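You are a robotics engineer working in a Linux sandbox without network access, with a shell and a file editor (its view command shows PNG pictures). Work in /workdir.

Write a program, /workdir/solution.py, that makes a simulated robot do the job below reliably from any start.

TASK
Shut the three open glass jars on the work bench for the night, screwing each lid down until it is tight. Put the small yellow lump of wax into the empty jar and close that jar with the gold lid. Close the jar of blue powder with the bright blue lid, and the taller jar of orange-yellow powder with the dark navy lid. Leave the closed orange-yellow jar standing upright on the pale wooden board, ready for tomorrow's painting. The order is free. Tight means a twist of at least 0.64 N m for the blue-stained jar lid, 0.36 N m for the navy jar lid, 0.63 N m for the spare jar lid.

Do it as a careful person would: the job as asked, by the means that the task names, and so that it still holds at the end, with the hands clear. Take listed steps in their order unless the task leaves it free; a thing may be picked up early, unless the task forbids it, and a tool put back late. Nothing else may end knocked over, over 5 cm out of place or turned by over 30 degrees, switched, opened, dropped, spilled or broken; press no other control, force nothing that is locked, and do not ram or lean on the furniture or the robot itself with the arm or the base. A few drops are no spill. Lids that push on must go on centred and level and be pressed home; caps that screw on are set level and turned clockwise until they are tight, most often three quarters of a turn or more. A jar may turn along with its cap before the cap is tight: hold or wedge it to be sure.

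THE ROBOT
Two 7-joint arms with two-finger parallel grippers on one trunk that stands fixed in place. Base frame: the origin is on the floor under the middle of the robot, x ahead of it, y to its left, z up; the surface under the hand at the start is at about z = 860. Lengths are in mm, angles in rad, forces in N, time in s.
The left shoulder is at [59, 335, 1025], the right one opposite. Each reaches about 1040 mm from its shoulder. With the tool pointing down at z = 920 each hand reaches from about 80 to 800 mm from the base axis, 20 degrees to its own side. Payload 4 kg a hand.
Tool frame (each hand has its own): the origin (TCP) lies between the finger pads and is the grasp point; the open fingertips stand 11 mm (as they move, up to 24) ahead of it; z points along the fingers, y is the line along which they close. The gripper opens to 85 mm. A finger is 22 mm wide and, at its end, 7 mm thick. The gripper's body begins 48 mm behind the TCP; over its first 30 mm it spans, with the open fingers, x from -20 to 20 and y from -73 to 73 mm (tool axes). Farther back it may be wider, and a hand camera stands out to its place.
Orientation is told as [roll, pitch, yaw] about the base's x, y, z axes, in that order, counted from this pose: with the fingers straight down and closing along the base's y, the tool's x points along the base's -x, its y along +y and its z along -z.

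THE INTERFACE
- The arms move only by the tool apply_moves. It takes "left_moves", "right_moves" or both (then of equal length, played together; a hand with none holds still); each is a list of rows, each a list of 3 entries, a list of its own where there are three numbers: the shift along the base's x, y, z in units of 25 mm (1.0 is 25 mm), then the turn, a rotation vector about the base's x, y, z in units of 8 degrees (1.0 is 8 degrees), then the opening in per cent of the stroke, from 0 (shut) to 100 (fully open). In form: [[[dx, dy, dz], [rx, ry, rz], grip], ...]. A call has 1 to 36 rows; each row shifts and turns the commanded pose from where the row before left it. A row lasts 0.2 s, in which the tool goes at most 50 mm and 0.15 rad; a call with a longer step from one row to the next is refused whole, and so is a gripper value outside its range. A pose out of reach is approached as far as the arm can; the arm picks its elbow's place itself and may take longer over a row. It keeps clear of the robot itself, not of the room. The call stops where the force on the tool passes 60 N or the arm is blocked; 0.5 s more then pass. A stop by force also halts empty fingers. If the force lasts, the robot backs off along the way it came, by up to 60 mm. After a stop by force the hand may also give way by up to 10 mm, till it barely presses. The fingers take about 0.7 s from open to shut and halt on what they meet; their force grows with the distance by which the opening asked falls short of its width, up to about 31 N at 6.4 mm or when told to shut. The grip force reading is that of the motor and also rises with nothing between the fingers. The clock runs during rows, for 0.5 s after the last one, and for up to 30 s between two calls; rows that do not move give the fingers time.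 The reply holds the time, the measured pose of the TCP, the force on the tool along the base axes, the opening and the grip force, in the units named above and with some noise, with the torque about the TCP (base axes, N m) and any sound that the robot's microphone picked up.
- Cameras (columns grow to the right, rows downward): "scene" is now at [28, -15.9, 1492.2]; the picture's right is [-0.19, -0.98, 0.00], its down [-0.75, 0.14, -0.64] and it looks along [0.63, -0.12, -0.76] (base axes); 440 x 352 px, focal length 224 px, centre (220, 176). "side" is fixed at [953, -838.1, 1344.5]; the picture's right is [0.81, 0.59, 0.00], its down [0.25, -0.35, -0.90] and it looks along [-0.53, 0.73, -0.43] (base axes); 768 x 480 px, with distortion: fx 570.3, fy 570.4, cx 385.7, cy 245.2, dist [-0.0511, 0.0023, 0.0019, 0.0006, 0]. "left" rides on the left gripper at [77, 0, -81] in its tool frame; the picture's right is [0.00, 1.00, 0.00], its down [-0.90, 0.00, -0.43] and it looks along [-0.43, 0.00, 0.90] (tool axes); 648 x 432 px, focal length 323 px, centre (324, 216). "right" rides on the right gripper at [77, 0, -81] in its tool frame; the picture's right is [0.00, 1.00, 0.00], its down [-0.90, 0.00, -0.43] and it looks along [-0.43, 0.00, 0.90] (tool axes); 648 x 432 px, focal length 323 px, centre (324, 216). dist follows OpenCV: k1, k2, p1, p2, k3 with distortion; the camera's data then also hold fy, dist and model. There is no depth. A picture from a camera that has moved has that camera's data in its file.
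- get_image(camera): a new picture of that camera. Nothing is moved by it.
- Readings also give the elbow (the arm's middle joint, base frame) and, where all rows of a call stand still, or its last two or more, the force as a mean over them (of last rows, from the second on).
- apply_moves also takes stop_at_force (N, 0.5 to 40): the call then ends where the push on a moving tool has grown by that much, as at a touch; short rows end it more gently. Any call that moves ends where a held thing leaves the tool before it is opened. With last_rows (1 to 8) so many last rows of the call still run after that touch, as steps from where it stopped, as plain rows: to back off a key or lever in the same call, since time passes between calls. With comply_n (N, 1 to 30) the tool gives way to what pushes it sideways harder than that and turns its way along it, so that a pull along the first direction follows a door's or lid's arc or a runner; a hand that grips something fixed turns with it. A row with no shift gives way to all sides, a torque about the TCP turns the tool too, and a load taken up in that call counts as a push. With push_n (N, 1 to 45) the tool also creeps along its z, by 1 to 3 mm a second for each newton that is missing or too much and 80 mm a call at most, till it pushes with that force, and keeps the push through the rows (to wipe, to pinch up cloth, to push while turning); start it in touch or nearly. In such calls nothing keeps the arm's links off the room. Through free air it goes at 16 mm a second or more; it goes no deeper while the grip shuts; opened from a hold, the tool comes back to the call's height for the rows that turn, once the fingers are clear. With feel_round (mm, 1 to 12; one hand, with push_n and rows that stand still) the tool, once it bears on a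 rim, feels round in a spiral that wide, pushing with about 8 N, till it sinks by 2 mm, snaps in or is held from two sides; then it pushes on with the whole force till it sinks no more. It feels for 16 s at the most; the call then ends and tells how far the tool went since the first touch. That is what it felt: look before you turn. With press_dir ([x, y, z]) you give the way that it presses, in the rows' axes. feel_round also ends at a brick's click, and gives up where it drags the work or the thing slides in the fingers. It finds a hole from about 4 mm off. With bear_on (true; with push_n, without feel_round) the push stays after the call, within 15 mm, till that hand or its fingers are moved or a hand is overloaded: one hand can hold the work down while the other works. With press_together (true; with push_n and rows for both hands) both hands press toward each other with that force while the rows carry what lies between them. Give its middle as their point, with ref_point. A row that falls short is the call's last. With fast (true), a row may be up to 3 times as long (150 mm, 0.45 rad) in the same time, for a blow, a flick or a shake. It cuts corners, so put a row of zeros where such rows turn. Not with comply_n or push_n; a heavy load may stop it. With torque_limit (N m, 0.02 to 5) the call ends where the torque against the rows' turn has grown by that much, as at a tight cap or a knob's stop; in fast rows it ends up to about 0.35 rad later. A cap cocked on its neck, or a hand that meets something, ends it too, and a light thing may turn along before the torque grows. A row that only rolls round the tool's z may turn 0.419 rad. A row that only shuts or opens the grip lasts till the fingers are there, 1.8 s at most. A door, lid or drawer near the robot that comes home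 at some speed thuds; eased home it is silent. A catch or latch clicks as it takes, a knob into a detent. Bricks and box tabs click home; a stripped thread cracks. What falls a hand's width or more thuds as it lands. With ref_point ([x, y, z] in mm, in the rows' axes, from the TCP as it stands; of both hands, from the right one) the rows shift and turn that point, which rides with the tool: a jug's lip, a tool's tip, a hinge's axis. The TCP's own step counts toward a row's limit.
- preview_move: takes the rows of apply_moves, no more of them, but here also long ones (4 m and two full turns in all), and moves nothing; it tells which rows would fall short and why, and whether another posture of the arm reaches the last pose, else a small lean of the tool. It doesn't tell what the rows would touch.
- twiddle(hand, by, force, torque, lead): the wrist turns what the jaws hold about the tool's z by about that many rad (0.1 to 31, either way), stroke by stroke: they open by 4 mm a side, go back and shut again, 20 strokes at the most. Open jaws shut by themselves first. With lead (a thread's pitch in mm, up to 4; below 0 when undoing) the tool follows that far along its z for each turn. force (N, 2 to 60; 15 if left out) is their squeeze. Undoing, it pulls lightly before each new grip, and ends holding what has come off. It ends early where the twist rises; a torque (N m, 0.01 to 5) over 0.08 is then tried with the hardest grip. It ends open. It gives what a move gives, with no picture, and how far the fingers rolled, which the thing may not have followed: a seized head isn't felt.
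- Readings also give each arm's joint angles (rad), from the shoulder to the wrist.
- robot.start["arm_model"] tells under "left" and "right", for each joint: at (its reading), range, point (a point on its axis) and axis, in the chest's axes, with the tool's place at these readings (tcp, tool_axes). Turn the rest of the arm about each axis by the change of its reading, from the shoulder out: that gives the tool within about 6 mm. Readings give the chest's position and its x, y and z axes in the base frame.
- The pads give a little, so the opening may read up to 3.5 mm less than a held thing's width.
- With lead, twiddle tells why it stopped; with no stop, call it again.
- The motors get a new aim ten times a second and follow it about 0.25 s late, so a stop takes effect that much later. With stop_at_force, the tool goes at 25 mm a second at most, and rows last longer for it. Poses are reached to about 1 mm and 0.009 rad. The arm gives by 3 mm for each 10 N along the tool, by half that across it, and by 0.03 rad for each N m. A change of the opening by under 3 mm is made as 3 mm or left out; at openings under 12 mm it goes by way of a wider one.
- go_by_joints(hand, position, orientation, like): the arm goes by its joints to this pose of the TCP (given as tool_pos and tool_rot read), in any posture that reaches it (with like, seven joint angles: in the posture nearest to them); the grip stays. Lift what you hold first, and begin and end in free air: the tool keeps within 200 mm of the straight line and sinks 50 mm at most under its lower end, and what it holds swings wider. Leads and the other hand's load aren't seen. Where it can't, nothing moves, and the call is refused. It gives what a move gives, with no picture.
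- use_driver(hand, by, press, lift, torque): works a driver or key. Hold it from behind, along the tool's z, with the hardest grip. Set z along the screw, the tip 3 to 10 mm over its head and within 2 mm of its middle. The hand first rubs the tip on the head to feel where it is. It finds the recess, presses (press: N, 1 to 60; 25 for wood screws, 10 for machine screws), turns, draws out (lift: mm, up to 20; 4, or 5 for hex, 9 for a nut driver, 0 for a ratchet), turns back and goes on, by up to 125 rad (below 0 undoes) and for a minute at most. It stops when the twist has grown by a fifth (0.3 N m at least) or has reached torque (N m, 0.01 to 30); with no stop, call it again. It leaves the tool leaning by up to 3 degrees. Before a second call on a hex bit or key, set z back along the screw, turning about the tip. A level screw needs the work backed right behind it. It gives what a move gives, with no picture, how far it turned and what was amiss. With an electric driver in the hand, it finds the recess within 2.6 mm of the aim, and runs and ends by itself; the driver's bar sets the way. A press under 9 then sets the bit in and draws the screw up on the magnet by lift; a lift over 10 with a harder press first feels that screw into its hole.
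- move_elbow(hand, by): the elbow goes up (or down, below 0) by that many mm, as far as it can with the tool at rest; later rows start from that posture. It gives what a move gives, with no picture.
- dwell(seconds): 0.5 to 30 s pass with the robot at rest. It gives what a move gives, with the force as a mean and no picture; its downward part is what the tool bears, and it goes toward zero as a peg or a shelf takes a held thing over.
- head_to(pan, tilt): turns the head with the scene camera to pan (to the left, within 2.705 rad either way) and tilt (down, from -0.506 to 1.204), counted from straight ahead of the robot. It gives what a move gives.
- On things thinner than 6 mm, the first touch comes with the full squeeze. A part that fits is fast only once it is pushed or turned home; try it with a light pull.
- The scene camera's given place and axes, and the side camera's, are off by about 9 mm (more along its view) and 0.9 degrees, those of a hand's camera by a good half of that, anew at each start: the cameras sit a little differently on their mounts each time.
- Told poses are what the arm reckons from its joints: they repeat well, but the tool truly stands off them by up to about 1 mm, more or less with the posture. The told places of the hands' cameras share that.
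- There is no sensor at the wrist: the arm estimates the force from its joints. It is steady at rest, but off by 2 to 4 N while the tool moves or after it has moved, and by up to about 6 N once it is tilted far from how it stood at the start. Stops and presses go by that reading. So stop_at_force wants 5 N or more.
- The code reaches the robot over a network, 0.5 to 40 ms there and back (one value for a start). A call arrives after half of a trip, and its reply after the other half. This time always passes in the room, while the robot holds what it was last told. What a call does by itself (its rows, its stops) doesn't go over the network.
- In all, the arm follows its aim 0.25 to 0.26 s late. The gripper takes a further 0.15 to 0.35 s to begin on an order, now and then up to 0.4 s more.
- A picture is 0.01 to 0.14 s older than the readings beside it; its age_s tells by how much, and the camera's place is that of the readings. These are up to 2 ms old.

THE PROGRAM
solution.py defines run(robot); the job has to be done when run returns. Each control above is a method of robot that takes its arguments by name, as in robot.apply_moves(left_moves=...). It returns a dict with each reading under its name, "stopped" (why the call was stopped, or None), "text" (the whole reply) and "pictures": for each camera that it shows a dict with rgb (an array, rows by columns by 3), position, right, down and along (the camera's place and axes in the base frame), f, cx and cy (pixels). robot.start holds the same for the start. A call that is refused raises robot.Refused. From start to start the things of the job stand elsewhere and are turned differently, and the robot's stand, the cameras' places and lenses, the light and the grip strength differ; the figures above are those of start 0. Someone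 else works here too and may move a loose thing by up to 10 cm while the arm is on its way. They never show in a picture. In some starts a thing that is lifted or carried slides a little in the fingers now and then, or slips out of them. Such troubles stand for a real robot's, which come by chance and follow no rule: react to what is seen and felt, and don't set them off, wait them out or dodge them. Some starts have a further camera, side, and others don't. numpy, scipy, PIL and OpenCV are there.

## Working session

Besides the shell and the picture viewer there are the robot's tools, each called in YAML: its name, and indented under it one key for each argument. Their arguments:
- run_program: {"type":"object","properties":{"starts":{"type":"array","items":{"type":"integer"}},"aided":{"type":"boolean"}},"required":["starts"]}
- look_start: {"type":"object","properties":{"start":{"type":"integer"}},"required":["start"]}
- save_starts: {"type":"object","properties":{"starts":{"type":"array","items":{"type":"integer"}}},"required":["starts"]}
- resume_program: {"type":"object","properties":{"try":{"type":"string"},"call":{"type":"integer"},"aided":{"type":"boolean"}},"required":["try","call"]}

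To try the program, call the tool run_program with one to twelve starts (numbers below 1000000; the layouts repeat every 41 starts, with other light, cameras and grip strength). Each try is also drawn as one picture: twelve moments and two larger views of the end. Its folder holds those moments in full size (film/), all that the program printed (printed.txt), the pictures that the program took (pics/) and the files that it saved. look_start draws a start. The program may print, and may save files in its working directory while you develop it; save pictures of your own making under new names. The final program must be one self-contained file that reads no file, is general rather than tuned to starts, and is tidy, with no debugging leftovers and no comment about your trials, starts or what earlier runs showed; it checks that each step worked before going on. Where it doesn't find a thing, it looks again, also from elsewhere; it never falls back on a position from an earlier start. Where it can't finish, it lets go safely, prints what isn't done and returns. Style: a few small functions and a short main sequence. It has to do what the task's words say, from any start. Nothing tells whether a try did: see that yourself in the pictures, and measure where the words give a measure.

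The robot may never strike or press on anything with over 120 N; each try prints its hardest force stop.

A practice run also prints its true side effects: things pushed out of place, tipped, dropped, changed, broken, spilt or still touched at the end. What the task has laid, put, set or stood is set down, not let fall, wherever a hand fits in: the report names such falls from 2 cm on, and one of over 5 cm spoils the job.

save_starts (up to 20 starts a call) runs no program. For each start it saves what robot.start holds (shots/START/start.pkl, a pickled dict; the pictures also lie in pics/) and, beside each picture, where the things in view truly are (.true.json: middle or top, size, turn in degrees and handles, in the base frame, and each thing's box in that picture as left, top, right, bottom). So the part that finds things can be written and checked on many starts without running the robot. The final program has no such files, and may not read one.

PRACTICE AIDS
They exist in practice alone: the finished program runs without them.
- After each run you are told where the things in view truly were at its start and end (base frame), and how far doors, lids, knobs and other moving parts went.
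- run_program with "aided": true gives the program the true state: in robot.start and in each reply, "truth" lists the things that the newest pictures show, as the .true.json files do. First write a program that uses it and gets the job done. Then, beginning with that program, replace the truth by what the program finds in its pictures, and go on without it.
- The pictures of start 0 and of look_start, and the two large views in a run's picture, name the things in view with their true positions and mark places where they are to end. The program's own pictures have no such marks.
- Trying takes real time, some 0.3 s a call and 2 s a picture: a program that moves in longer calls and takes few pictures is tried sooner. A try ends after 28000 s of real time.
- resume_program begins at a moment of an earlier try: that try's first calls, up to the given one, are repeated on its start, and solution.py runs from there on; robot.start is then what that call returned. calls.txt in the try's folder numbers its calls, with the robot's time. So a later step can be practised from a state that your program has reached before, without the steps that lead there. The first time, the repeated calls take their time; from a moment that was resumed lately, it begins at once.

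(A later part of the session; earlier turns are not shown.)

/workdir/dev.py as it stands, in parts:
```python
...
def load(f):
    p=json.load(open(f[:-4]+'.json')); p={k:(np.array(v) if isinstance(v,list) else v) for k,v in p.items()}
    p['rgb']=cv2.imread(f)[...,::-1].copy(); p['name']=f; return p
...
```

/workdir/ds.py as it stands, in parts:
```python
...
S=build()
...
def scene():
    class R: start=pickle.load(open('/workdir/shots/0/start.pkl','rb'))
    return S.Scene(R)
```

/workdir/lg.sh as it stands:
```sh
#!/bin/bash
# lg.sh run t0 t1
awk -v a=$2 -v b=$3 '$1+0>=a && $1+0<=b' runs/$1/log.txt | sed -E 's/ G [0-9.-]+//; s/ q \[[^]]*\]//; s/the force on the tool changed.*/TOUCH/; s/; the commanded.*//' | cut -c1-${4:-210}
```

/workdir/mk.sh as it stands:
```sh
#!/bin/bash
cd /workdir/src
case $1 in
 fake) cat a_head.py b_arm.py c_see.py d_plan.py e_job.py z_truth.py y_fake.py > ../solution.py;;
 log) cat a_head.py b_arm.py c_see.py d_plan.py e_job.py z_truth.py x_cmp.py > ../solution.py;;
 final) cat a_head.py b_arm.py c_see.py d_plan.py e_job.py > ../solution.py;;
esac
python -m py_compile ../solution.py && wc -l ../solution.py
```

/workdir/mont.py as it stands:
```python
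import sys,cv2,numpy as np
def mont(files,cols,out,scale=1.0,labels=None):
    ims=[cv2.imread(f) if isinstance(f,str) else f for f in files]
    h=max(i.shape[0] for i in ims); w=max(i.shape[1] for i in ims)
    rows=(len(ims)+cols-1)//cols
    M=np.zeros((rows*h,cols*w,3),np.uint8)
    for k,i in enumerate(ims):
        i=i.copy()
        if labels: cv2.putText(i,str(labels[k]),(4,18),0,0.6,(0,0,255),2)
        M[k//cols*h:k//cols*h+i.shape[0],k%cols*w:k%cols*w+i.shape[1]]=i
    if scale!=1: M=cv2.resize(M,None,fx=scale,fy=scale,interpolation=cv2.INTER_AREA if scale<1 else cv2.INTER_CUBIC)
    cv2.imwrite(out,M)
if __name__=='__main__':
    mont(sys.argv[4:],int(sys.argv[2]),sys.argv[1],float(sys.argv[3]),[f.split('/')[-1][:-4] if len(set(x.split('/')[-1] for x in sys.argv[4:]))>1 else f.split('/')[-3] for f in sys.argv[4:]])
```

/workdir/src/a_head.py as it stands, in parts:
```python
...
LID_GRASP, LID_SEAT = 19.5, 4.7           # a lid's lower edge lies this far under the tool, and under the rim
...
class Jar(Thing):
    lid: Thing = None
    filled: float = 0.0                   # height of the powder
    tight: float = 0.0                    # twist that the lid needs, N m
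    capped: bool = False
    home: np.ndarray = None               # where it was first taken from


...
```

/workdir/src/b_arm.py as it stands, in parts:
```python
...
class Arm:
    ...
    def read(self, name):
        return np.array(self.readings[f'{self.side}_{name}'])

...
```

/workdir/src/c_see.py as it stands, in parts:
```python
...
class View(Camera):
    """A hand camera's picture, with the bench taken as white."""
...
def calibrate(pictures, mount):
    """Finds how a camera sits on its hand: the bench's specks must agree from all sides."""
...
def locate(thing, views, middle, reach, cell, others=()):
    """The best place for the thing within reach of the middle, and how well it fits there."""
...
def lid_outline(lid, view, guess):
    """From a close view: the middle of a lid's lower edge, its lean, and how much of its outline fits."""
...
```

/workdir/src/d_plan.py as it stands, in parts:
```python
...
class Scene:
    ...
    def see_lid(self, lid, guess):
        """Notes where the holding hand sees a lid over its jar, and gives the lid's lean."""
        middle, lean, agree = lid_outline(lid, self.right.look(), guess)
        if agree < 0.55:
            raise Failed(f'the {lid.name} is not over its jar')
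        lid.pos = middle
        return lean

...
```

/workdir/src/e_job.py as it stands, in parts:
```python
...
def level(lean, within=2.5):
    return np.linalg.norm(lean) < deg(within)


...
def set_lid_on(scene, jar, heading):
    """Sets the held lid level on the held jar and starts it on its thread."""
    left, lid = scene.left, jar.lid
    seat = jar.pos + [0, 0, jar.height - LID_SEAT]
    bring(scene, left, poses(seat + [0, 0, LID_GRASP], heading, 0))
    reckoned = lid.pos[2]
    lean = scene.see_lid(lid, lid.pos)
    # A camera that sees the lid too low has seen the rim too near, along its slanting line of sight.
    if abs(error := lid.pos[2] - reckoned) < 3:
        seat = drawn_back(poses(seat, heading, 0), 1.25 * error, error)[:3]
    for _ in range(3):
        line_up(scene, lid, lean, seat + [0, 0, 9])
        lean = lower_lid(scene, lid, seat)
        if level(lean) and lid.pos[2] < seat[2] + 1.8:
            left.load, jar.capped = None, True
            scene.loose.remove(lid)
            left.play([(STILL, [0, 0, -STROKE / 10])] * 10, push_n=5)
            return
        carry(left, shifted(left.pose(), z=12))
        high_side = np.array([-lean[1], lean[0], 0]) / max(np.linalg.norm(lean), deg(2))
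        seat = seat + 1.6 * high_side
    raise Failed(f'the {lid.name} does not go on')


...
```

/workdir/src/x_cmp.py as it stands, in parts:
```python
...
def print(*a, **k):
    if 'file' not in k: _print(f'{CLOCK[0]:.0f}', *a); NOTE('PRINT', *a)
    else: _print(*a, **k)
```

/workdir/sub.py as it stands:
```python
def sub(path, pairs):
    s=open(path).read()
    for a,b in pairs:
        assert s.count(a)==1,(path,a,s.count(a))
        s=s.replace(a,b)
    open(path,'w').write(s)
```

View /workdir/v/a.png

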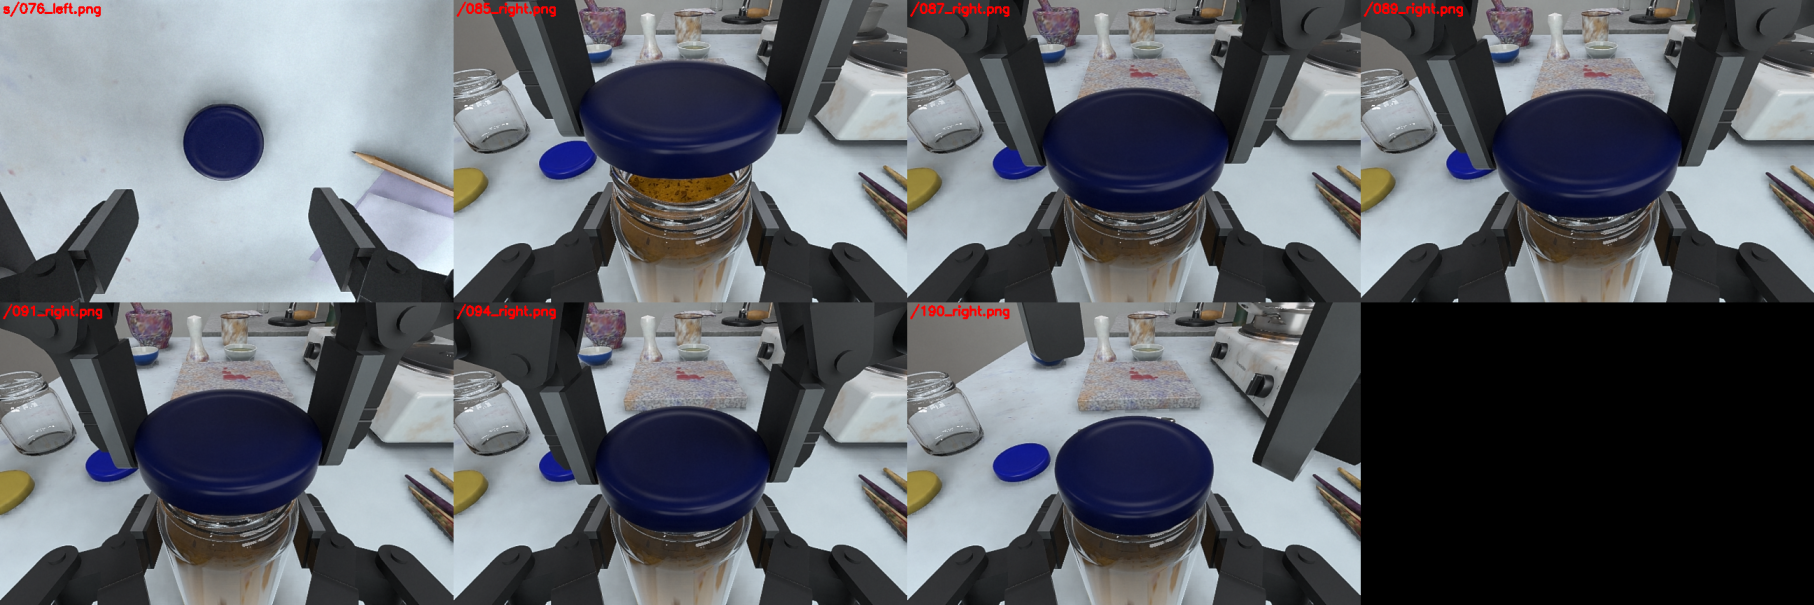

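```bash
cd /workdir; ls runs/025_start89/pics | grep png | head -34 | tr '\n' ' '; cat runs/025_start89/pics/085_right.json; cat > an.py <<'E'
from ds import *
run='runs/025_start89'
F=sorted(f for f in glob.glob(run+'/pics/*.png') if '/000_' not in f)
def P(f):
    d=json.load(open(f[:-4]+'.json')); d={k:(np.array(v) if isinstance(v,list) else v) for k,v in d.items()}; d['rgb']=cv2.imread(f)[...,::-1].copy(); return d
if __name__=='__main__':
    sc=scene()
    ml=S.calibrate([P(f) for f in F[:7]],np.zeros(6)); m=S.calibrate([P(f) for f in F[7:14]],np.zeros(6)); print(ml[:3].round(1),np.degrees(ml[3:]).round(2),m[:3].round(1),np.degrees(m[3:]).round(2))
    pickle.dump((ml,m),open('/tmp/m89.pkl','wb'))
    jar=sc.tall; jar.pos=np.array([661,170,860.])
    for f in F[16:20]:
        print(f,S.locate(jar,[S.View(P(f),m if 'right' in f else ml)],jar.pos,12,0.25))
    for f,z in zip(F[22:28],(996,981,981,981,974,970)):
        p,l,a=S.lid_outline(jar.lid,S.View(P(f),m),np.array([661,166,z])); print(f,p.round(1),np.degrees(l).round(1),a)
E
python an.py
```

```text
000_left.png 000_right.png 000_scene.png 000_side.png 005_left.png 007_left.png 010_left.png 013_left.png 015_left.png 018_left.png 021_left.png 025_right.png 028_right.png 030_right.png 033_right.png 035_right.png 038_right.png 041_right.png 046_left.png 048_left.png 061_left.png 065_right.png 067_right.png 071_right.png 074_left.png 076_left.png 085_right.png 087_right.png 089_right.png 091_right.png 094_right.png 190_right.png 196_right.png 199_right.png {"position": [661.3, 103.2, 1031.4], "right": [1.0, -0.0028, 0.001], "down": [-0.001, -0.6211, -0.7838], "along": [0.0028, 0.7838, -0.6211], "f": 322.7, "cx": 324.0, "cy": 216.0, "age_s": 0.041}[1.6 5.  6.7] [0.46 0.05 0.44] [ 0.2  2.7 -6. ] [ 0.22 -0.26  0.19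]
runs/025_start89/pics/061_left.png (array([663.13001633, 169.94901585, 860.        ]), 1.1312793493270874)
runs/025_start89/pics/065_right.png (array([661.30794894, 168.55759152, 860.        ]), 1.012932300567627)
runs/025_start89/pics/067_right.png (array([660.67780428, 168.61114312, 860.        ]), 1.0364282131195068)
runs/025_start89/pics/071_right.png (array([661.49259686, 167.41889592, 860.        ]), 0.9423480033874512)
runs/025_start89/pics/085_right.png [661.5 167.1 993.7] [-0.2 -0. ] 0.9
runs/025_start89/pics/087_right.png [661.8 165.7 982.1] [-0.5 -0.1] 0.95
runs/025_start89/pics/089_right.png [661.2 164.1 982.2] [-0.4 -0.1] 0.95
runs/025_start89/pics/091_right.png [661.8 165.2 982.8] [-0.4 -0.2] 0.9666666666666667
runs/025_start89/pics/094_right.png [662.1 165.6 974.1] [-0.6 -0.1] 0.9333333333333333
runs/025_start89/pics/190_right.png [660.8 170.1 966.2] [-0.3 -0.7] 0.9166666666666666
```

```bash
cd /workdir; cat > solution.py <<'E'
import numpy as np
def run(robot):
    def show(r,tag):
        T={t['name']:t for c in ('right','left') for t in robot.get_image(camera=c).get('truth',[])}
        l=T.get('navy jar lid')
        print(tag,'F',r['left_wrist_force'],'tcp',r['left_tool_pos'],'rot',r['left_tool_rot'],'gap',r['left_finger_gap'],'lid',l)
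    show(robot.start,'start')
    Z=[[0,0,0],[0,0,0],0]
    show(robot.apply_moves(left_moves=[Z]*3),'grip')
    show(robot.apply_moves(left_moves=[[[0,0,0.5],[0,0,0],0]]*2),'lift')
    show(robot.apply_moves(left_moves=[[[0,0,0.5],[0,0,0],0]]*8),'lift')
E
python - <<'E'
import json,glob,re,numpy as np
# error of the reckoned lid height in the logged runs
for f in sorted(glob.glob('/workdir/runs/02[0-4]_*/log.txt')):
    L=open(f).read().split('\n'); out=[]
    for i,l in enumerate(L):
        m=re.search(r'~ (navy jar lid|spare jar lid|blue-stained jar lid) \[.*?, 86[4-6].0\] -> (\[.*?\])',l)
        if not m: continue
        mv=[x for x in L[:i] if re.match(r'\s*[\d.]+ l ',x)]
        z=lambda x:eval(re.search(r'\[.*?\]',x)[0])[2]
        k=next(j for j in range(i,len(L)) if '  LID' in L[j] or j==len(L)-1)
        if '  LID' not in L[k]: continue
        last=[x for x in L[:k] if re.match(r'\s*[\d.]+ l ',x)][-1]
        tr=eval(re.search(r'\((.*)\)$',L[k])[0]); er=eval(re.search(r'err (\[.*?\])',L[k])[1])
        out.append(f'{m[1][:4]} grip z {z(mv[-2]):.1f} true-reck {tr[2][2]-865-(z(last)-z(mv[-2])):+.1f} cam {er[2]:+.1f}')
    print(f[14:-8],' | '.join(out))
E
```

```text
020_start1 navy grip z 880.5 true-reck +0.5 cam -1.9 | navy grip z 879.6 true-reck +0.4 cam -1.1 | navy grip z 879.8 true-reck +0.1 cam +0.1 | spar grip z 879.3 true-reck +0.3 cam +0.2 | blue grip z 879.5 true-reck +0.4 cam -0.7
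020_start2 navy grip z 879.7 true-reck -0.5 cam -0.1 | spar grip z 879.2 true-reck -0.3 cam -0.4 | blue grip z 879.7 true-reck -0.1 cam +0.1
020_start3 navy grip z 879.6 true-reck +0.4 cam -1.1 | spar grip z 879.7 true-reck +0.2 cam -0.8 | spar grip z 879.4 true-reck -0.4 cam -0.3 | spar grip z 879.6 true-reck +0.2 cam -0.6 | blue grip z 880.2 true-reck -0.1 cam -0.5
020_start48 navy grip z 880.2 true-reck +0.2 cam -2.2 | navy grip z 880.2 true-reck -0.9 cam -1.2 | spar grip z 880.0 true-reck +0.4 cam -0.9 | blue grip z 879.8 true-reck +5.8 cam -0.6
021_start4 navy grip z 879.9 true-reck -0.2 cam -0.6 | spar grip z 879.9 true-reck +0.3 cam -0.8 | blue grip z 880.3 true-reck +0.4 cam -0.4
021_start5 navy grip z 880.3 true-reck +0.0 cam -1.5 | blue grip z 879.3 true-reck -0.2 cam -0.8
021_start6 navy grip z 879.9 true-reck -0.2 cam -1.1 | blue grip z 880.0 true-reck +0.4 cam -1.2
021_start8 navy grip z 879.8 true-reck +0.1 cam -2.9 | spar grip z 880.2 true-reck +0.2 cam -2.8 | blue grip z 879.3 true-reck -0.1 cam -1.9
022_start10 navy grip z 879.6 true-reck -0.1 cam -1.4 | spar grip z 879.6 true-reck -0.1 cam -1.4 | blue grip z 879.4 true-reck -0.2 cam -0.0
022_start11 navy grip z 879.4 true-reck +0.0 cam -0.2 | spar grip z 879.4 true-reck +0.0 cam -0.4 | blue grip z 879.2 true-reck +0.1 cam -0.5
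022_start12 navy grip z 880.2 true-reck +0.3 cam -1.7 | spar grip z 880.3 true-reck -0.2 cam -0.5 | blue grip z 880.7 true-reck -0.8 cam -1.2
022_start14 navy grip z 879.7 true-reck +0.0 cam -1.0 | spar grip z 878.9 true-reck -0.1 cam +0.0 | blue grip z 880.2 true-reck +0.1 cam -0.8
022_start15 navy grip z 880.1 true-reck +0.1 cam -1.0 | spar grip z 880.4 true-reck -0.1 cam -0.6 | blue grip z 879.3 true-reck +0.5 cam -1.2
022_start46 navy grip z 879.5 true-reck +0.2 cam -0.9 | spar grip z 879.7 true-reck -0.7 cam -0.3 | blue grip z 879.3 true-reck +0.0 cam -0.7
022_start47 navy grip z 879.2 true-reck +0.5 cam -1.1 | spar grip z 879.4 true-reck -0.3 cam -0.2 | blue grip z 879.7 true-reck +0.5 cam -0.8
022_start9 navy grip z 879.5 true-reck +4.7 cam -0.0 | spar grip z 879.4 true-reck +0.7 cam -1.4 | blue grip z 880.3 true-reck -2.8 cam -0.5
023_start14 navy grip z 879.5 true-reck -0.3 cam -0.5 | spar grip z 879.1 true-reck -0.2 cam -0.2 | blue grip z 879.6 true-reck -0.2 cam -0.4
023_start17 navy grip z 879.3 true-reck +4.6 cam +0.0 | spar grip z 879.5 true-reck -0.3 cam +0.1 | blue grip z 879.6 true-reck +4.7 cam +0.1
023_start18 navy grip z 880.1 true-reck -0.3 cam +0.6 | spar grip z 879.8 true-reck +0.0 cam +0.6 | blue grip z 880.5 true-reck +0.3 cam +0.7
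023_start19 navy grip z 880.4 true-reck +0.1 cam -1.3 | spar grip z 880.0 true-reck +0.7 cam -1.3 | blue grip z 879.6 true-reck +0.3 cam -0.9
023_start20 navy grip z 879.3 true-reck +0.1 cam -1.3 | spar grip z 879.5 true-reck +0.6 cam -1.4 | blue grip z 880.1 true-reck +0.0 cam -1.1
023_start21 navy grip z 880.1 true-reck +0.6 cam -2.7 | spar grip z 879.8 true-reck +0.2 cam -2.2 | blue grip z 880.2 true-reck -0.1 cam -1.3
023_start22 navy grip z 880.1 true-reck +0.8 cam -1.9 | spar grip z 879.9 true-reck -0.4 cam -0.6 | blue grip z 879.5 true-reck +0.0 cam -0.5
023_start23 navy grip z 880.0 true-reck +0.5 cam -2.4 | spar grip z 879.3 true-reck +0.7 cam -2.4 | blue grip z 879.9 true-reck -0.1 cam -1.5
024_start24 navy grip z 879.8 true-reck +0.5 cam -1.1 | spar grip z 879.5 true-reck -0.3 cam -0.6 | blue grip z 880.1 true-reck +0.3 cam -0.4
024_start25 navy grip z 879.8 true-reck +0.0 cam -0.5 | spar grip z 880.3 true-reck -0.2 cam -0.5 | blue grip z 879.7 true-reck +0.1 cam -0.5
024_start26 navy grip z 880.4 true-reck +0.3 cam -0.7 | spar grip z 878.8 true-reck -0.2 cam -0.8 | blue grip z 879.4 true-reck +0.1 cam -0.9
024_start27 navy grip z 880.6 true-reck -0.1 cam -0.9 | spar grip z 880.7 true-reck +0.2 cam -0.8 | blue grip z 879.7 true-reck +0.1 cam -0.9
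024_start28 navy grip z 880.1 true-reck +0.2 cam -1.0 | spar grip z 879.9 true-reck +0.1 cam -0.4 | blue grip z 879.5 true-reck +0.1 cam -0.6
024_start29 navy grip z 879.2 true-reck -0.1 cam -0.7 | spar grip z 880.4 true-reck +0.4 cam -0.9 | blue grip z 879.7 true-reck +0.2 cam -0.8
024_start42 navy grip z 879.9 true-reck +0.5 cam -1.5 | spar grip z 880.3 true-reck +0.4 cam -0.9 | blue grip z 880.0 true-reck -0.7 cam -0.6
024_start87 navy grip z 879.6 true-reck -0.4 cam -0.0 | spar grip z 879.5 true-reck +0.1 cam -0.4 | blue grip z 879.6 true-reck +0.2 cam -0.2
```

resume_program:
  try: "runs/025_start89"
  call: 60
  aided: true

```text
start 89: the program ran to its end; ended at 167 s after 11 calls; force stops 0; side effects: ochre jar is still touched; ochre jar/cap is still touched; picture: runs/029_start89/film.png
truly, at the start (base frame, mm): wax lump middle [612.0, -225.0, 865.0], turned 127.0 degrees; spare jar middle [424.0, 344.0, 903.0], turned 26.0 degrees; blue pigment jar middle [993.0, 243.0, 903.0], turned 2.0 degrees; ochre pigment jar middle [724.0, 74.0, 918.0], turned -114.0 degrees; birch painting panel middle [755.0, -299.0, 869.0], turned 176.0 degrees; spare jar lid middle [430.0, 250.0, 865.0], turned -90.0 degrees; blue-stained jar lid middle [530.0, 300.0, 865.0], turned -90.0 degrees; navy jar lid middle [490.0, 0.0, 865.0], turned -90.0 degrees; pigment spoon middle [650.0, 375.0, 867.0], turned 5.0 degrees; lilac tissue middle [649.0, -103.0, 860.0], its own corners [[627.0, -26.0, 860.0], [576.0, -135.0, 860.0], [671.0, -179.0, 860.0], [722.0, -71.0, 860.0]], 100% lying open; white tissue middle [647.0, -124.0, 861.0], its own corners [[618.0, -50.0, 861.0], [577.0, -162.0, 860.0], [675.0, -198.0, 860.0], [716.0, -86.0, 862.0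]], 100% lying open; pencil middle [671.0, -42.0, 863.0], turned 157.0 degrees
truly, at the end (base frame, mm): wax lump middle [612.0, -225.0, 865.0], turned 127.0 degrees; spare jar middle [424.0, 344.0, 903.0], turned 26.0 degrees; blue pigment jar middle [993.0, 243.0, 903.0], turned 2.0 degrees; ochre pigment jar middle [661.0, 170.0, 918.0], turned -114.0 degrees; birch painting panel middle [755.0, -299.0, 869.0], turned 176.0 degrees; navy jar lid middle [491.0, 0.0, 991.0], turned -90.0 degrees; typed paper slip middle [780.0, 109.0, 860.0], its own corners [[784.0, 126.0, 860.0], [771.0, 95.0, 860.0], [776.0, 93.0, 860.0], [789.0, 124.0, 860.0]], 100% lying open; blue-stained jar lid middle [530.0, 300.0, 865.0], turned -90.0 degrees; wide bristle brush middle [857.0, 150.0, 865.0], turned -83.0 degrees; pigment spoon middle [650.0, 375.0, 867.0], turned 5.0 degrees; pencil middle [671.0, -42.0, 863.0], turned 157.0 degrees; thin wooden brush middle [873.0, 165.0, 863.0], turned -75.0 degrees; red flat brush middle [872.0, 132.0, 865.0], turned -78.0 degrees; purple flat brush middle [880.0, 173.0, 865.0], turned -74.0 degrees; lilac tissue middle [649.0, -103.0, 860.0], its own corners [[627.0, -26.0, 860.0], [576.0, -135.0, 860.0], [671.0, -179.0, 860.0], [722.0, -71.0, 860.0]], 100% lying open; white tissue middle [647.0, -124.0, 861.0], its own corners [[618.0, -50.0, 861.0], [577.0, -162.0, 860.0], [675.0, -198.0, 860.0], [716.0, -86.0, 862.0]], 100% lying open
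truly, parts that move: right hot plate heat dial turns from 210 (shut) to 0 (open) degrees: 210 at the start, 210 to 210 on the way, 210 at the end
start F [-1.0, 1.1, 1.1] tcp [491.0, -0.4, 879.1] rot [0.002, -0.007, -1.578] gap 85.3 lid {'name': 'navy jar lid', 'centre': [490.0, 0.0, 865.0], 'size': [64.0, 63.0, 10.0], 'yaw': -90.0, 'tilt': 0, 'foot_top_z': [860.0, 870.0]}
grip F [0.1, 2.8, -0.3] tcp [491.4, -0.5, 879.5] rot [0.002, -0.007, -1.576] gap 62.4 lid {'name': 'navy jar lid', 'centre': [491.0, 0.0, 865.0], 'size': [64.0, 63.0, 10.0], 'yaw': -90.0, 'tilt': 0, 'foot_top_z': [860.0, 870.0]}
lift F [-0.3, 1.9, -2.0] tcp [491.6, -0.1, 905.5] rot [0.002, -0.007, -1.576] gap 62.4 lid {'name': 'navy jar lid', 'centre': [491.0, 0.0, 891.0], 'size': [64.0, 63.0, 10.0], 'yaw': -90.0, 'tilt': 0, 'foot_top_z': [886.0, 896.0]}
lift F [1.0, 1.1, 0.0] tcp [491.2, -0.4, 1005.2] rot [0.002, -0.007, -1.576] gap 62.4 lid {'name': 'navy jar lid', 'centre': [491.0, 0.0, 991.0], 'size': [64.0, 63.0, 10.0], 'yaw': -90.0, 'tilt': 0, 'foot_top_z': [986.0, 996.0]}
```

```bash
cd /workdir; python - <<'E'
import glob,re,numpy as np
D=[];A=[]
for f in sorted(glob.glob('/workdir/runs/02[1-4]_*/log.txt')):
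    L=open(f).read().split('\n'); out=[]; prev=None; tw=False
    for l in L:
        if '  TW' in l: tw=True
        if '  LID' in l:
            z=eval(re.search(r'vs seat (\[.*?\])',l)[1])[2]; tr=eval(re.search(r'\((.*)\)$',l)[0]); ag=float(re.search(r'agree ([\d.]+)',l)[1])
            if tw: out.append(f'{prev[0]:+.1f}>{z:+.1f} ({z-prev[0]:+.1f}; true {tr[2][2]-prev[1]:+.0f})'); D.append(z-prev[0]); A.append(ag); tw=False
            prev=z,tr[2][2]
    print(f[14:-8],' | '.join(out))
print(np.sort(np.round(D,1)),min(A))
E
```

```text
021_start4 -1.4>-4.2 (-2.8; true -3) | -1.1>-3.9 (-2.8; true -3) | -0.5>-3.4 (-2.9; true -3)
021_start5 -2.2>-5.3 (-3.1; true -3) | -1.4>-4.2 (-2.8; true -3)
021_start6 -2.0>-5.0 (-3.0; true -3) | -1.2>-4.3 (-3.1; true -3)
021_start8 -3.2>-6.3 (-3.1; true -3) | -3.4>-6.3 (-2.9; true -3) | -2.5>-5.7 (-3.2; true -3)
022_start10 -1.5>-4.1 (-2.6; true -3) | -1.3>-3.7 (-2.4; true -3) | -1.0>-3.5 (-2.5; true -3)
022_start11 -0.7>-4.2 (-3.5; true -3) | -0.9>-3.8 (-2.9; true -3) | -0.6>-3.8 (-3.2; true -3)
022_start12 -2.2>-5.4 (-3.2; true -3) | -1.7>-4.5 (-2.8; true -3) | -1.9>-4.6 (-2.7; true -2)
022_start14 -1.3>-3.1 (-1.8; true -2) | -3.1>-4.2 (-1.1; true -1) | -0.8>-3.9 (-3.1; true -3) | -3.9>-4.2 (-0.3; true +0) | -1.1>-4.1 (-3.0; true -3)
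022_start15 -1.3>-4.2 (-2.9; true -2) | -1.1>-3.9 (-2.8; true -3) | -1.0>-4.0 (-3.0; true -3)
022_start46 -1.9>-4.7 (-2.8; true -3) | -1.3>-4.0 (-2.7; true -2) | -1.1>-3.9 (-2.8; true -3)
022_start47 -1.4>-4.8 (-3.4; true -3) | -1.0>-4.0 (-3.0; true -3) | -1.1>-4.2 (-3.1; true -3)
022_start9 -1.0>-4.2 (-3.2; true -3) | -1.2>-4.3 (-3.1; true -3) | -1.0>-4.4 (-3.4; true -3)
023_start14 -1.2>-4.4 (-3.2; true -3) | -1.0>-3.9 (-2.9; true -3) | -1.1>-4.0 (-2.9; true -3)
023_start17 +1.5>-3.4 (-4.9; true -5) | -0.2>-3.3 (-3.1; true -3) | -0.5>-3.8 (-3.3; true -3)
023_start18 -0.1>-3.4 (-3.3; true -3) | +0.1>-2.9 (-3.0; true -3) | +0.4>-2.6 (-3.0; true -3)
023_start19 -1.6>-4.5 (-2.9; true -3) | -1.3>-4.3 (-3.0; true -4) | -1.2>-4.4 (-3.2; true -3)
023_start20 -1.5>-4.6 (-3.1; true -3) | -1.5>-4.6 (-3.1; true -3) | -1.4>-4.5 (-3.1; true -3)
023_start21 -2.5>-5.6 (-3.1; true -3) | -2.3>-4.8 (-2.5; true -3) | -1.6>-4.4 (-2.8; true -3)
023_start22 -1.9>-4.7 (-2.8; true -3) | -1.2>-4.3 (-3.1; true -3) | -0.9>-3.8 (-2.9; true -3)
023_start23 -2.7>-5.6 (-2.9; true -3) | -2.4>-5.3 (-2.9; true -3) | -2.1>-5.2 (-3.1; true -3)
024_start24 -1.5>-4.7 (-3.2; true -3) | -1.2>-4.2 (-3.0; true -3) | -0.8>-3.7 (-2.9; true -3)
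024_start25 -0.9>-4.0 (-3.1; true -3) | -1.1>-4.1 (-3.0; true -3) | -1.1>-4.1 (-3.0; true -3)
024_start26 -1.0>-4.2 (-3.2; true -3) | -1.9>-4.4 (-2.5; true -2) | -1.6>-4.6 (-3.0; true -3)
024_start27 -1.8>-4.7 (-2.9; true -3) | -1.1>-4.3 (-3.2; true -3) | -1.6>-4.4 (-2.8; true -3)
024_start28 -1.7>-4.9 (-3.2; true -3) | -1.0>-4.3 (-3.3; true -3) | -1.3>-3.9 (-2.6; true -2)
024_start29 -1.0>-4.3 (-3.3; true -3) | -1.2>-4.1 (-2.9; true -3) | -0.9>-3.9 (-3.0; true -2)
024_start42 -1.8>-4.9 (-3.1; true -3) | -1.1>-4.1 (-3.0; true -3) | -1.2>-4.4 (-3.2; true -3)
024_start87 -1.1>-4.3 (-3.2; true -3) | -1.0>-4.1 (-3.1; true -3) | -0.6>-3.3 (-2.7; true -2)
[-4.9 -3.5 -3.4 -3.4 -3.3 -3.3 -3.3 -3.3 -3.2 -3.2 -3.2 -3.2 -3.2 -3.2
 -3.2 -3.2 -3.2 -3.2 -3.2 -3.2 -3.1 -3.1 -3.1 -3.1 -3.1 -3.1 -3.1 -3.1
 -3.1 -3.1 -3.1 -3.1 -3.1 -3.1 -3.1 -3.1 -3.  -3.  -3.  -3.  -3.  -3.
 -3.  -3.  -3.  -3.  -3.  -3.  -3.  -2.9 -2.9 -2.9 -2.9 -2.9 -2.9 -2.9
 -2.9 -2.9 -2.9 -2.9 -2.9 -2.9 -2.8 -2.8 -2.8 -2.8 -2.8 -2.8 -2.8 -2.8
 -2.8 -2.8 -2.7 -2.7 -2.7 -2.6 -2.6 -2.5 -2.5 -2.5 -2.4 -1.8 -1.1 -0.3] 0.62
```

```bash
cd /workdir; python - <<'E'
from sub import sub
sub('src/a_head.py',[("""    capped: bool = False
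""","""    capped: bool = False
    unturned: float = 0.0                 # height at which the lid was seen before it was turned
""")])
sub('src/e_job.py',[("""along its slanting line of sight.
    if abs(error := lid.pos[2] - reckoned) < 3:
""","""along its slanting line of sight.
    # Any other difference comes from the lid sliding in the fingers.
    if -3.2 < (error := lid.pos[2] - reckoned) < 0.8:
"""),("left.load, jar.capped = None, True","left.load, jar.capped, jar.unturned = None, True, lid.pos[2]"),
("""    seat = jar.pos + [0, 0, jar.height - LID_SEAT]
    if not (level(scene.see_lid(jar.lid, seat), within=3.5) and jar.lid.pos[2] < seat[2] + 1):
""","""    lean = scene.see_lid(jar.lid, jar.pos + [0, 0, jar.height - LID_SEAT])
    if not (level(lean, within=3.5) and jar.lid.pos[2] < jar.unturned - 1.5):
""")])
E
./mk.sh final; sed -n '/^def line_up/,/^def twist/p' solution.py; ./lg.sh 023_start17 140 175 190 | grep -v "~"
```

```text
1002 ../solution.py
def line_up(scene, lid, lean, target):
    """Steers the held lid until the holding hand sees it level, with its lower edge at the target."""
    for _ in range(4):
        turn = STILL if level(lean) else np.r_[-lean, 0]
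        scene.left.play([((target - lid.pos) / 3, turn / 3)] * 3, ref_point=(lid.pos - scene.left.pose()[:3]).tolist())
        lean = scene.see_lid(lid, target)
        if distance(lid.pos, target) < 0.6 and level(lean):
            return


def lower_lid(scene, lid, seat):
    """Lowers the held lid until it touches, and rubs it in if it stays on the rim; gives its lean."""
    scene.left.play([([0, 0, -1.5], STILL)] * 11, stop_at_force=6)
    lean = scene.see_lid(lid, seat)
    if level(lean) and lid.pos[2] > seat[2] + 1.8:
        share = np.linspace(0, 1, 17)
        spiral = np.diff(np.r_[2 * share * np.exp(4j * np.pi * share), 0])
        scene.left.play([([step.real, step.imag, 0], STILL) for step in spiral], push_n=6)
        lean = scene.see_lid(lid, seat)
    return lean


def set_lid_on(scene, jar, heading):
    """Sets the held lid level on the held jar and starts it on its thread."""
    left, lid = scene.left, jar.lid
    seat = jar.pos + [0, 0, jar.height - LID_SEAT]
    bring(scene, left, poses(seat + [0, 0, LID_GRASP], heading, 0))
    reckoned = lid.pos[2]
    lean = scene.see_lid(lid, lid.pos)
    # A camera that sees the lid too low has seen the rim too near, along its slanting line of sight.
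    # Any other difference comes from the lid sliding in the fingers.
    if -3.2 < (error := lid.pos[2] - reckoned) < 0.8:
        seat = drawn_back(poses(seat, heading, 0), 1.25 * error, error)[:3]
    for _ in range(3):
        line_up(scene, lid, lean, seat + [0, 0, 9])
        lean = lower_lid(scene, lid, seat)
        if level(lean) and lid.pos[2] < seat[2] + 1.8:
            left.load, jar.capped, jar.unturned = None, True, lid.pos[2]
            scene.loose.remove(lid)
            left.play([(STILL, [0, 0, -STROKE / 10])] * 10, push_n=5)
            return
        carry(left, shifted(left.pose(), z=12))
        high_side = np.array([-lean[1], lean[0], 0]) / max(np.linalg.norm(lean), deg(2))
        seat = seat + 1.6 * high_side
    raise Failed(f'the {lid.name} does not go on')


def twist(scene):
 142.3 l apply 14 [441.5, -0.9, 880.9] [100.0, -0.0] gap 85.2 F [-0.1, 0.3, 0.1] 
 143.0 l apply 1 [441.5, -1.2, 879.4] [99.0, 0.0] gap 85.2 F [-0.3, 0.6, -0.4] 
 144.7 l apply 3 [441.8, -0.8, 879.3] [100.0, 0.0] gap 63.6 F [0.0, 1.2, -0.8] 
 145.9 l apply 2 [441.1, -0.6, 904.6] [100.0, 0.0] gap 63.6 F [-0.1, 1.0, -1.5] 
 147.6 l apply 6 [474.8, 13.7, 1015.9] [98.0, -0.0] gap 63.6 F [0.1, -0.3, -1.7] 
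 150.1 l apply 9 [653.3, 92.3, 1015.3] [90.0, 0.0] gap 62.4 F [-0.3, 0.4, -0.9] 
 150.8 l apply 1 [657.2, 92.7, 1011.7] [90.0, -0.0] gap 62.4 F [-0.7, 0.2, -1.7] 
 150.8   LID navy lid vs seat [-2.5, 2.7, 25.7] lean [-3.2, -0.1] agree 0.93 err [0.5, 0.7, 0.0] (79.0, -11.0, [657.0, 93.0, 1002.0], 2, [659.0, 90.0, 918.0])
 152.1 l apply 3 [659.8, 88.9, 993.6] [90.0, 3.0] gap 62.4 F [0.2, -0.3, -1.0] 
 152.1   LID navy lid vs seat [-0.1, -0.3, 7.8] lean [0.1, 0.0] agree 0.93 err [0.9, 0.7, 0.1] (79.0, -11.0, [659.0, 90.0, 984.0], 1, [659.0, 90.0, 918.0])
 153.9 l apply 11 [659.5, 88.6, 987.6] [90.0, 3.0] gap 62.4 F [1.1, 1.4, -1.7] stopped in row 6 (left hand): TOUCH
 153.9   LID navy lid vs seat [-0.3, -0.3, 1.5] lean [-0.1, 0.1] agree 0.87 err [0.7, 0.7, -0.2] (79.0, -11.0, [659.0, 90.0, 978.0], 1, [659.0, 90.0, 918.0])
 156.5 l apply 10 [659.2, 89.2, 984.3] [44.0, 3.0] gap 62.4 F [0.2, 0.9, 4.0] 
 158.5 l apply 3 [659.2, 89.1, 984.3] [44.0, 3.0] gap 76.3 F [0.1, 1.4, -1.1] 
 162.6 l apply 17 [659.4, 89.4, 979.5] [136.0, -0.0] gap 76.3 F [-0.4, 0.6, -2.0] 
 163.3 l apply 1 [659.8, 89.5, 982.3] [136.0, -0.0] gap 76.3 F [-0.5, 0.4, -2.5] 
 163.3   TW -0.06 (125.0, -11.0, [659.0, 90.0, 975.0], 0, [659.0, 90.0, 918.0])
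 165.0 l apply 3 [660.0, 89.2, 983.6] [136.0, 0.0] gap 63.6 F [3.4, 1.2, -1.5] 
 168.2 l apply 11 [659.9, 89.0, 982.7] [105.0, 0.0] gap 63.6 F [0.5, -0.7, -1.7] 
 169.3 l apply 3 [659.8, 89.0, 982.5] [102.0, 0.0] gap 63.6 F [-0.2, 0.0, -0.5] 
 169.3   TW 0.29 (158.0, -12.0, [659.0, 90.0, 974.0], 0, [659.0, 90.0, 918.0])
 170.4 l apply 3 [659.9, 89.0, 982.5] [99.0, 0.0] gap 63.6 F [-0.5, 0.1, -0.4] 
 170.4   TW 0.34 (161.0, -12.0, [659.0, 90.0, 974.0], 0, [659.0, 90.0, 918.0])
 171.5 l apply 3 [659.8, 89.0, 982.4] [97.0, 0.0] gap 63.6 F [1.2, 0.4, -1.7] 
 171.5   TW 0.31 (163.0, -12.0, [659.0, 90.0, 974.0], 0, [659.0, 90.0, 918.0])
 172.7 l apply 3 [659.8, 89.0, 982.3] [95.0, 0.0] gap 63.6 F [0.8, 0.8, -1.7] 
 172.7   TW 0.26 (165.0, -12.0, [659.0, 90.0, 973.0], 0, [659.0, 90.0, 918.0])
 173.8 l apply 3 [659.8, 89.0, 982.2] [92.0, 0.0] gap 63.6 F [1.0, 0.9, -2.0] 
 173.8   TW 0.24 (168.0, -12.0, [659.0, 90.0, 973.0], 0, [659.0, 90.0, 918.0])
 174.9 l apply 3 [659.7, 89.0, 982.2] [90.0, 0.0] gap 63.6 F [0.2, 1.3, -0.6] 
 174.9   TW 0.34 (170.0, -12.0, [659.0, 90.0, 973.0], 0, [659.0, 90.0, 918.0])
```

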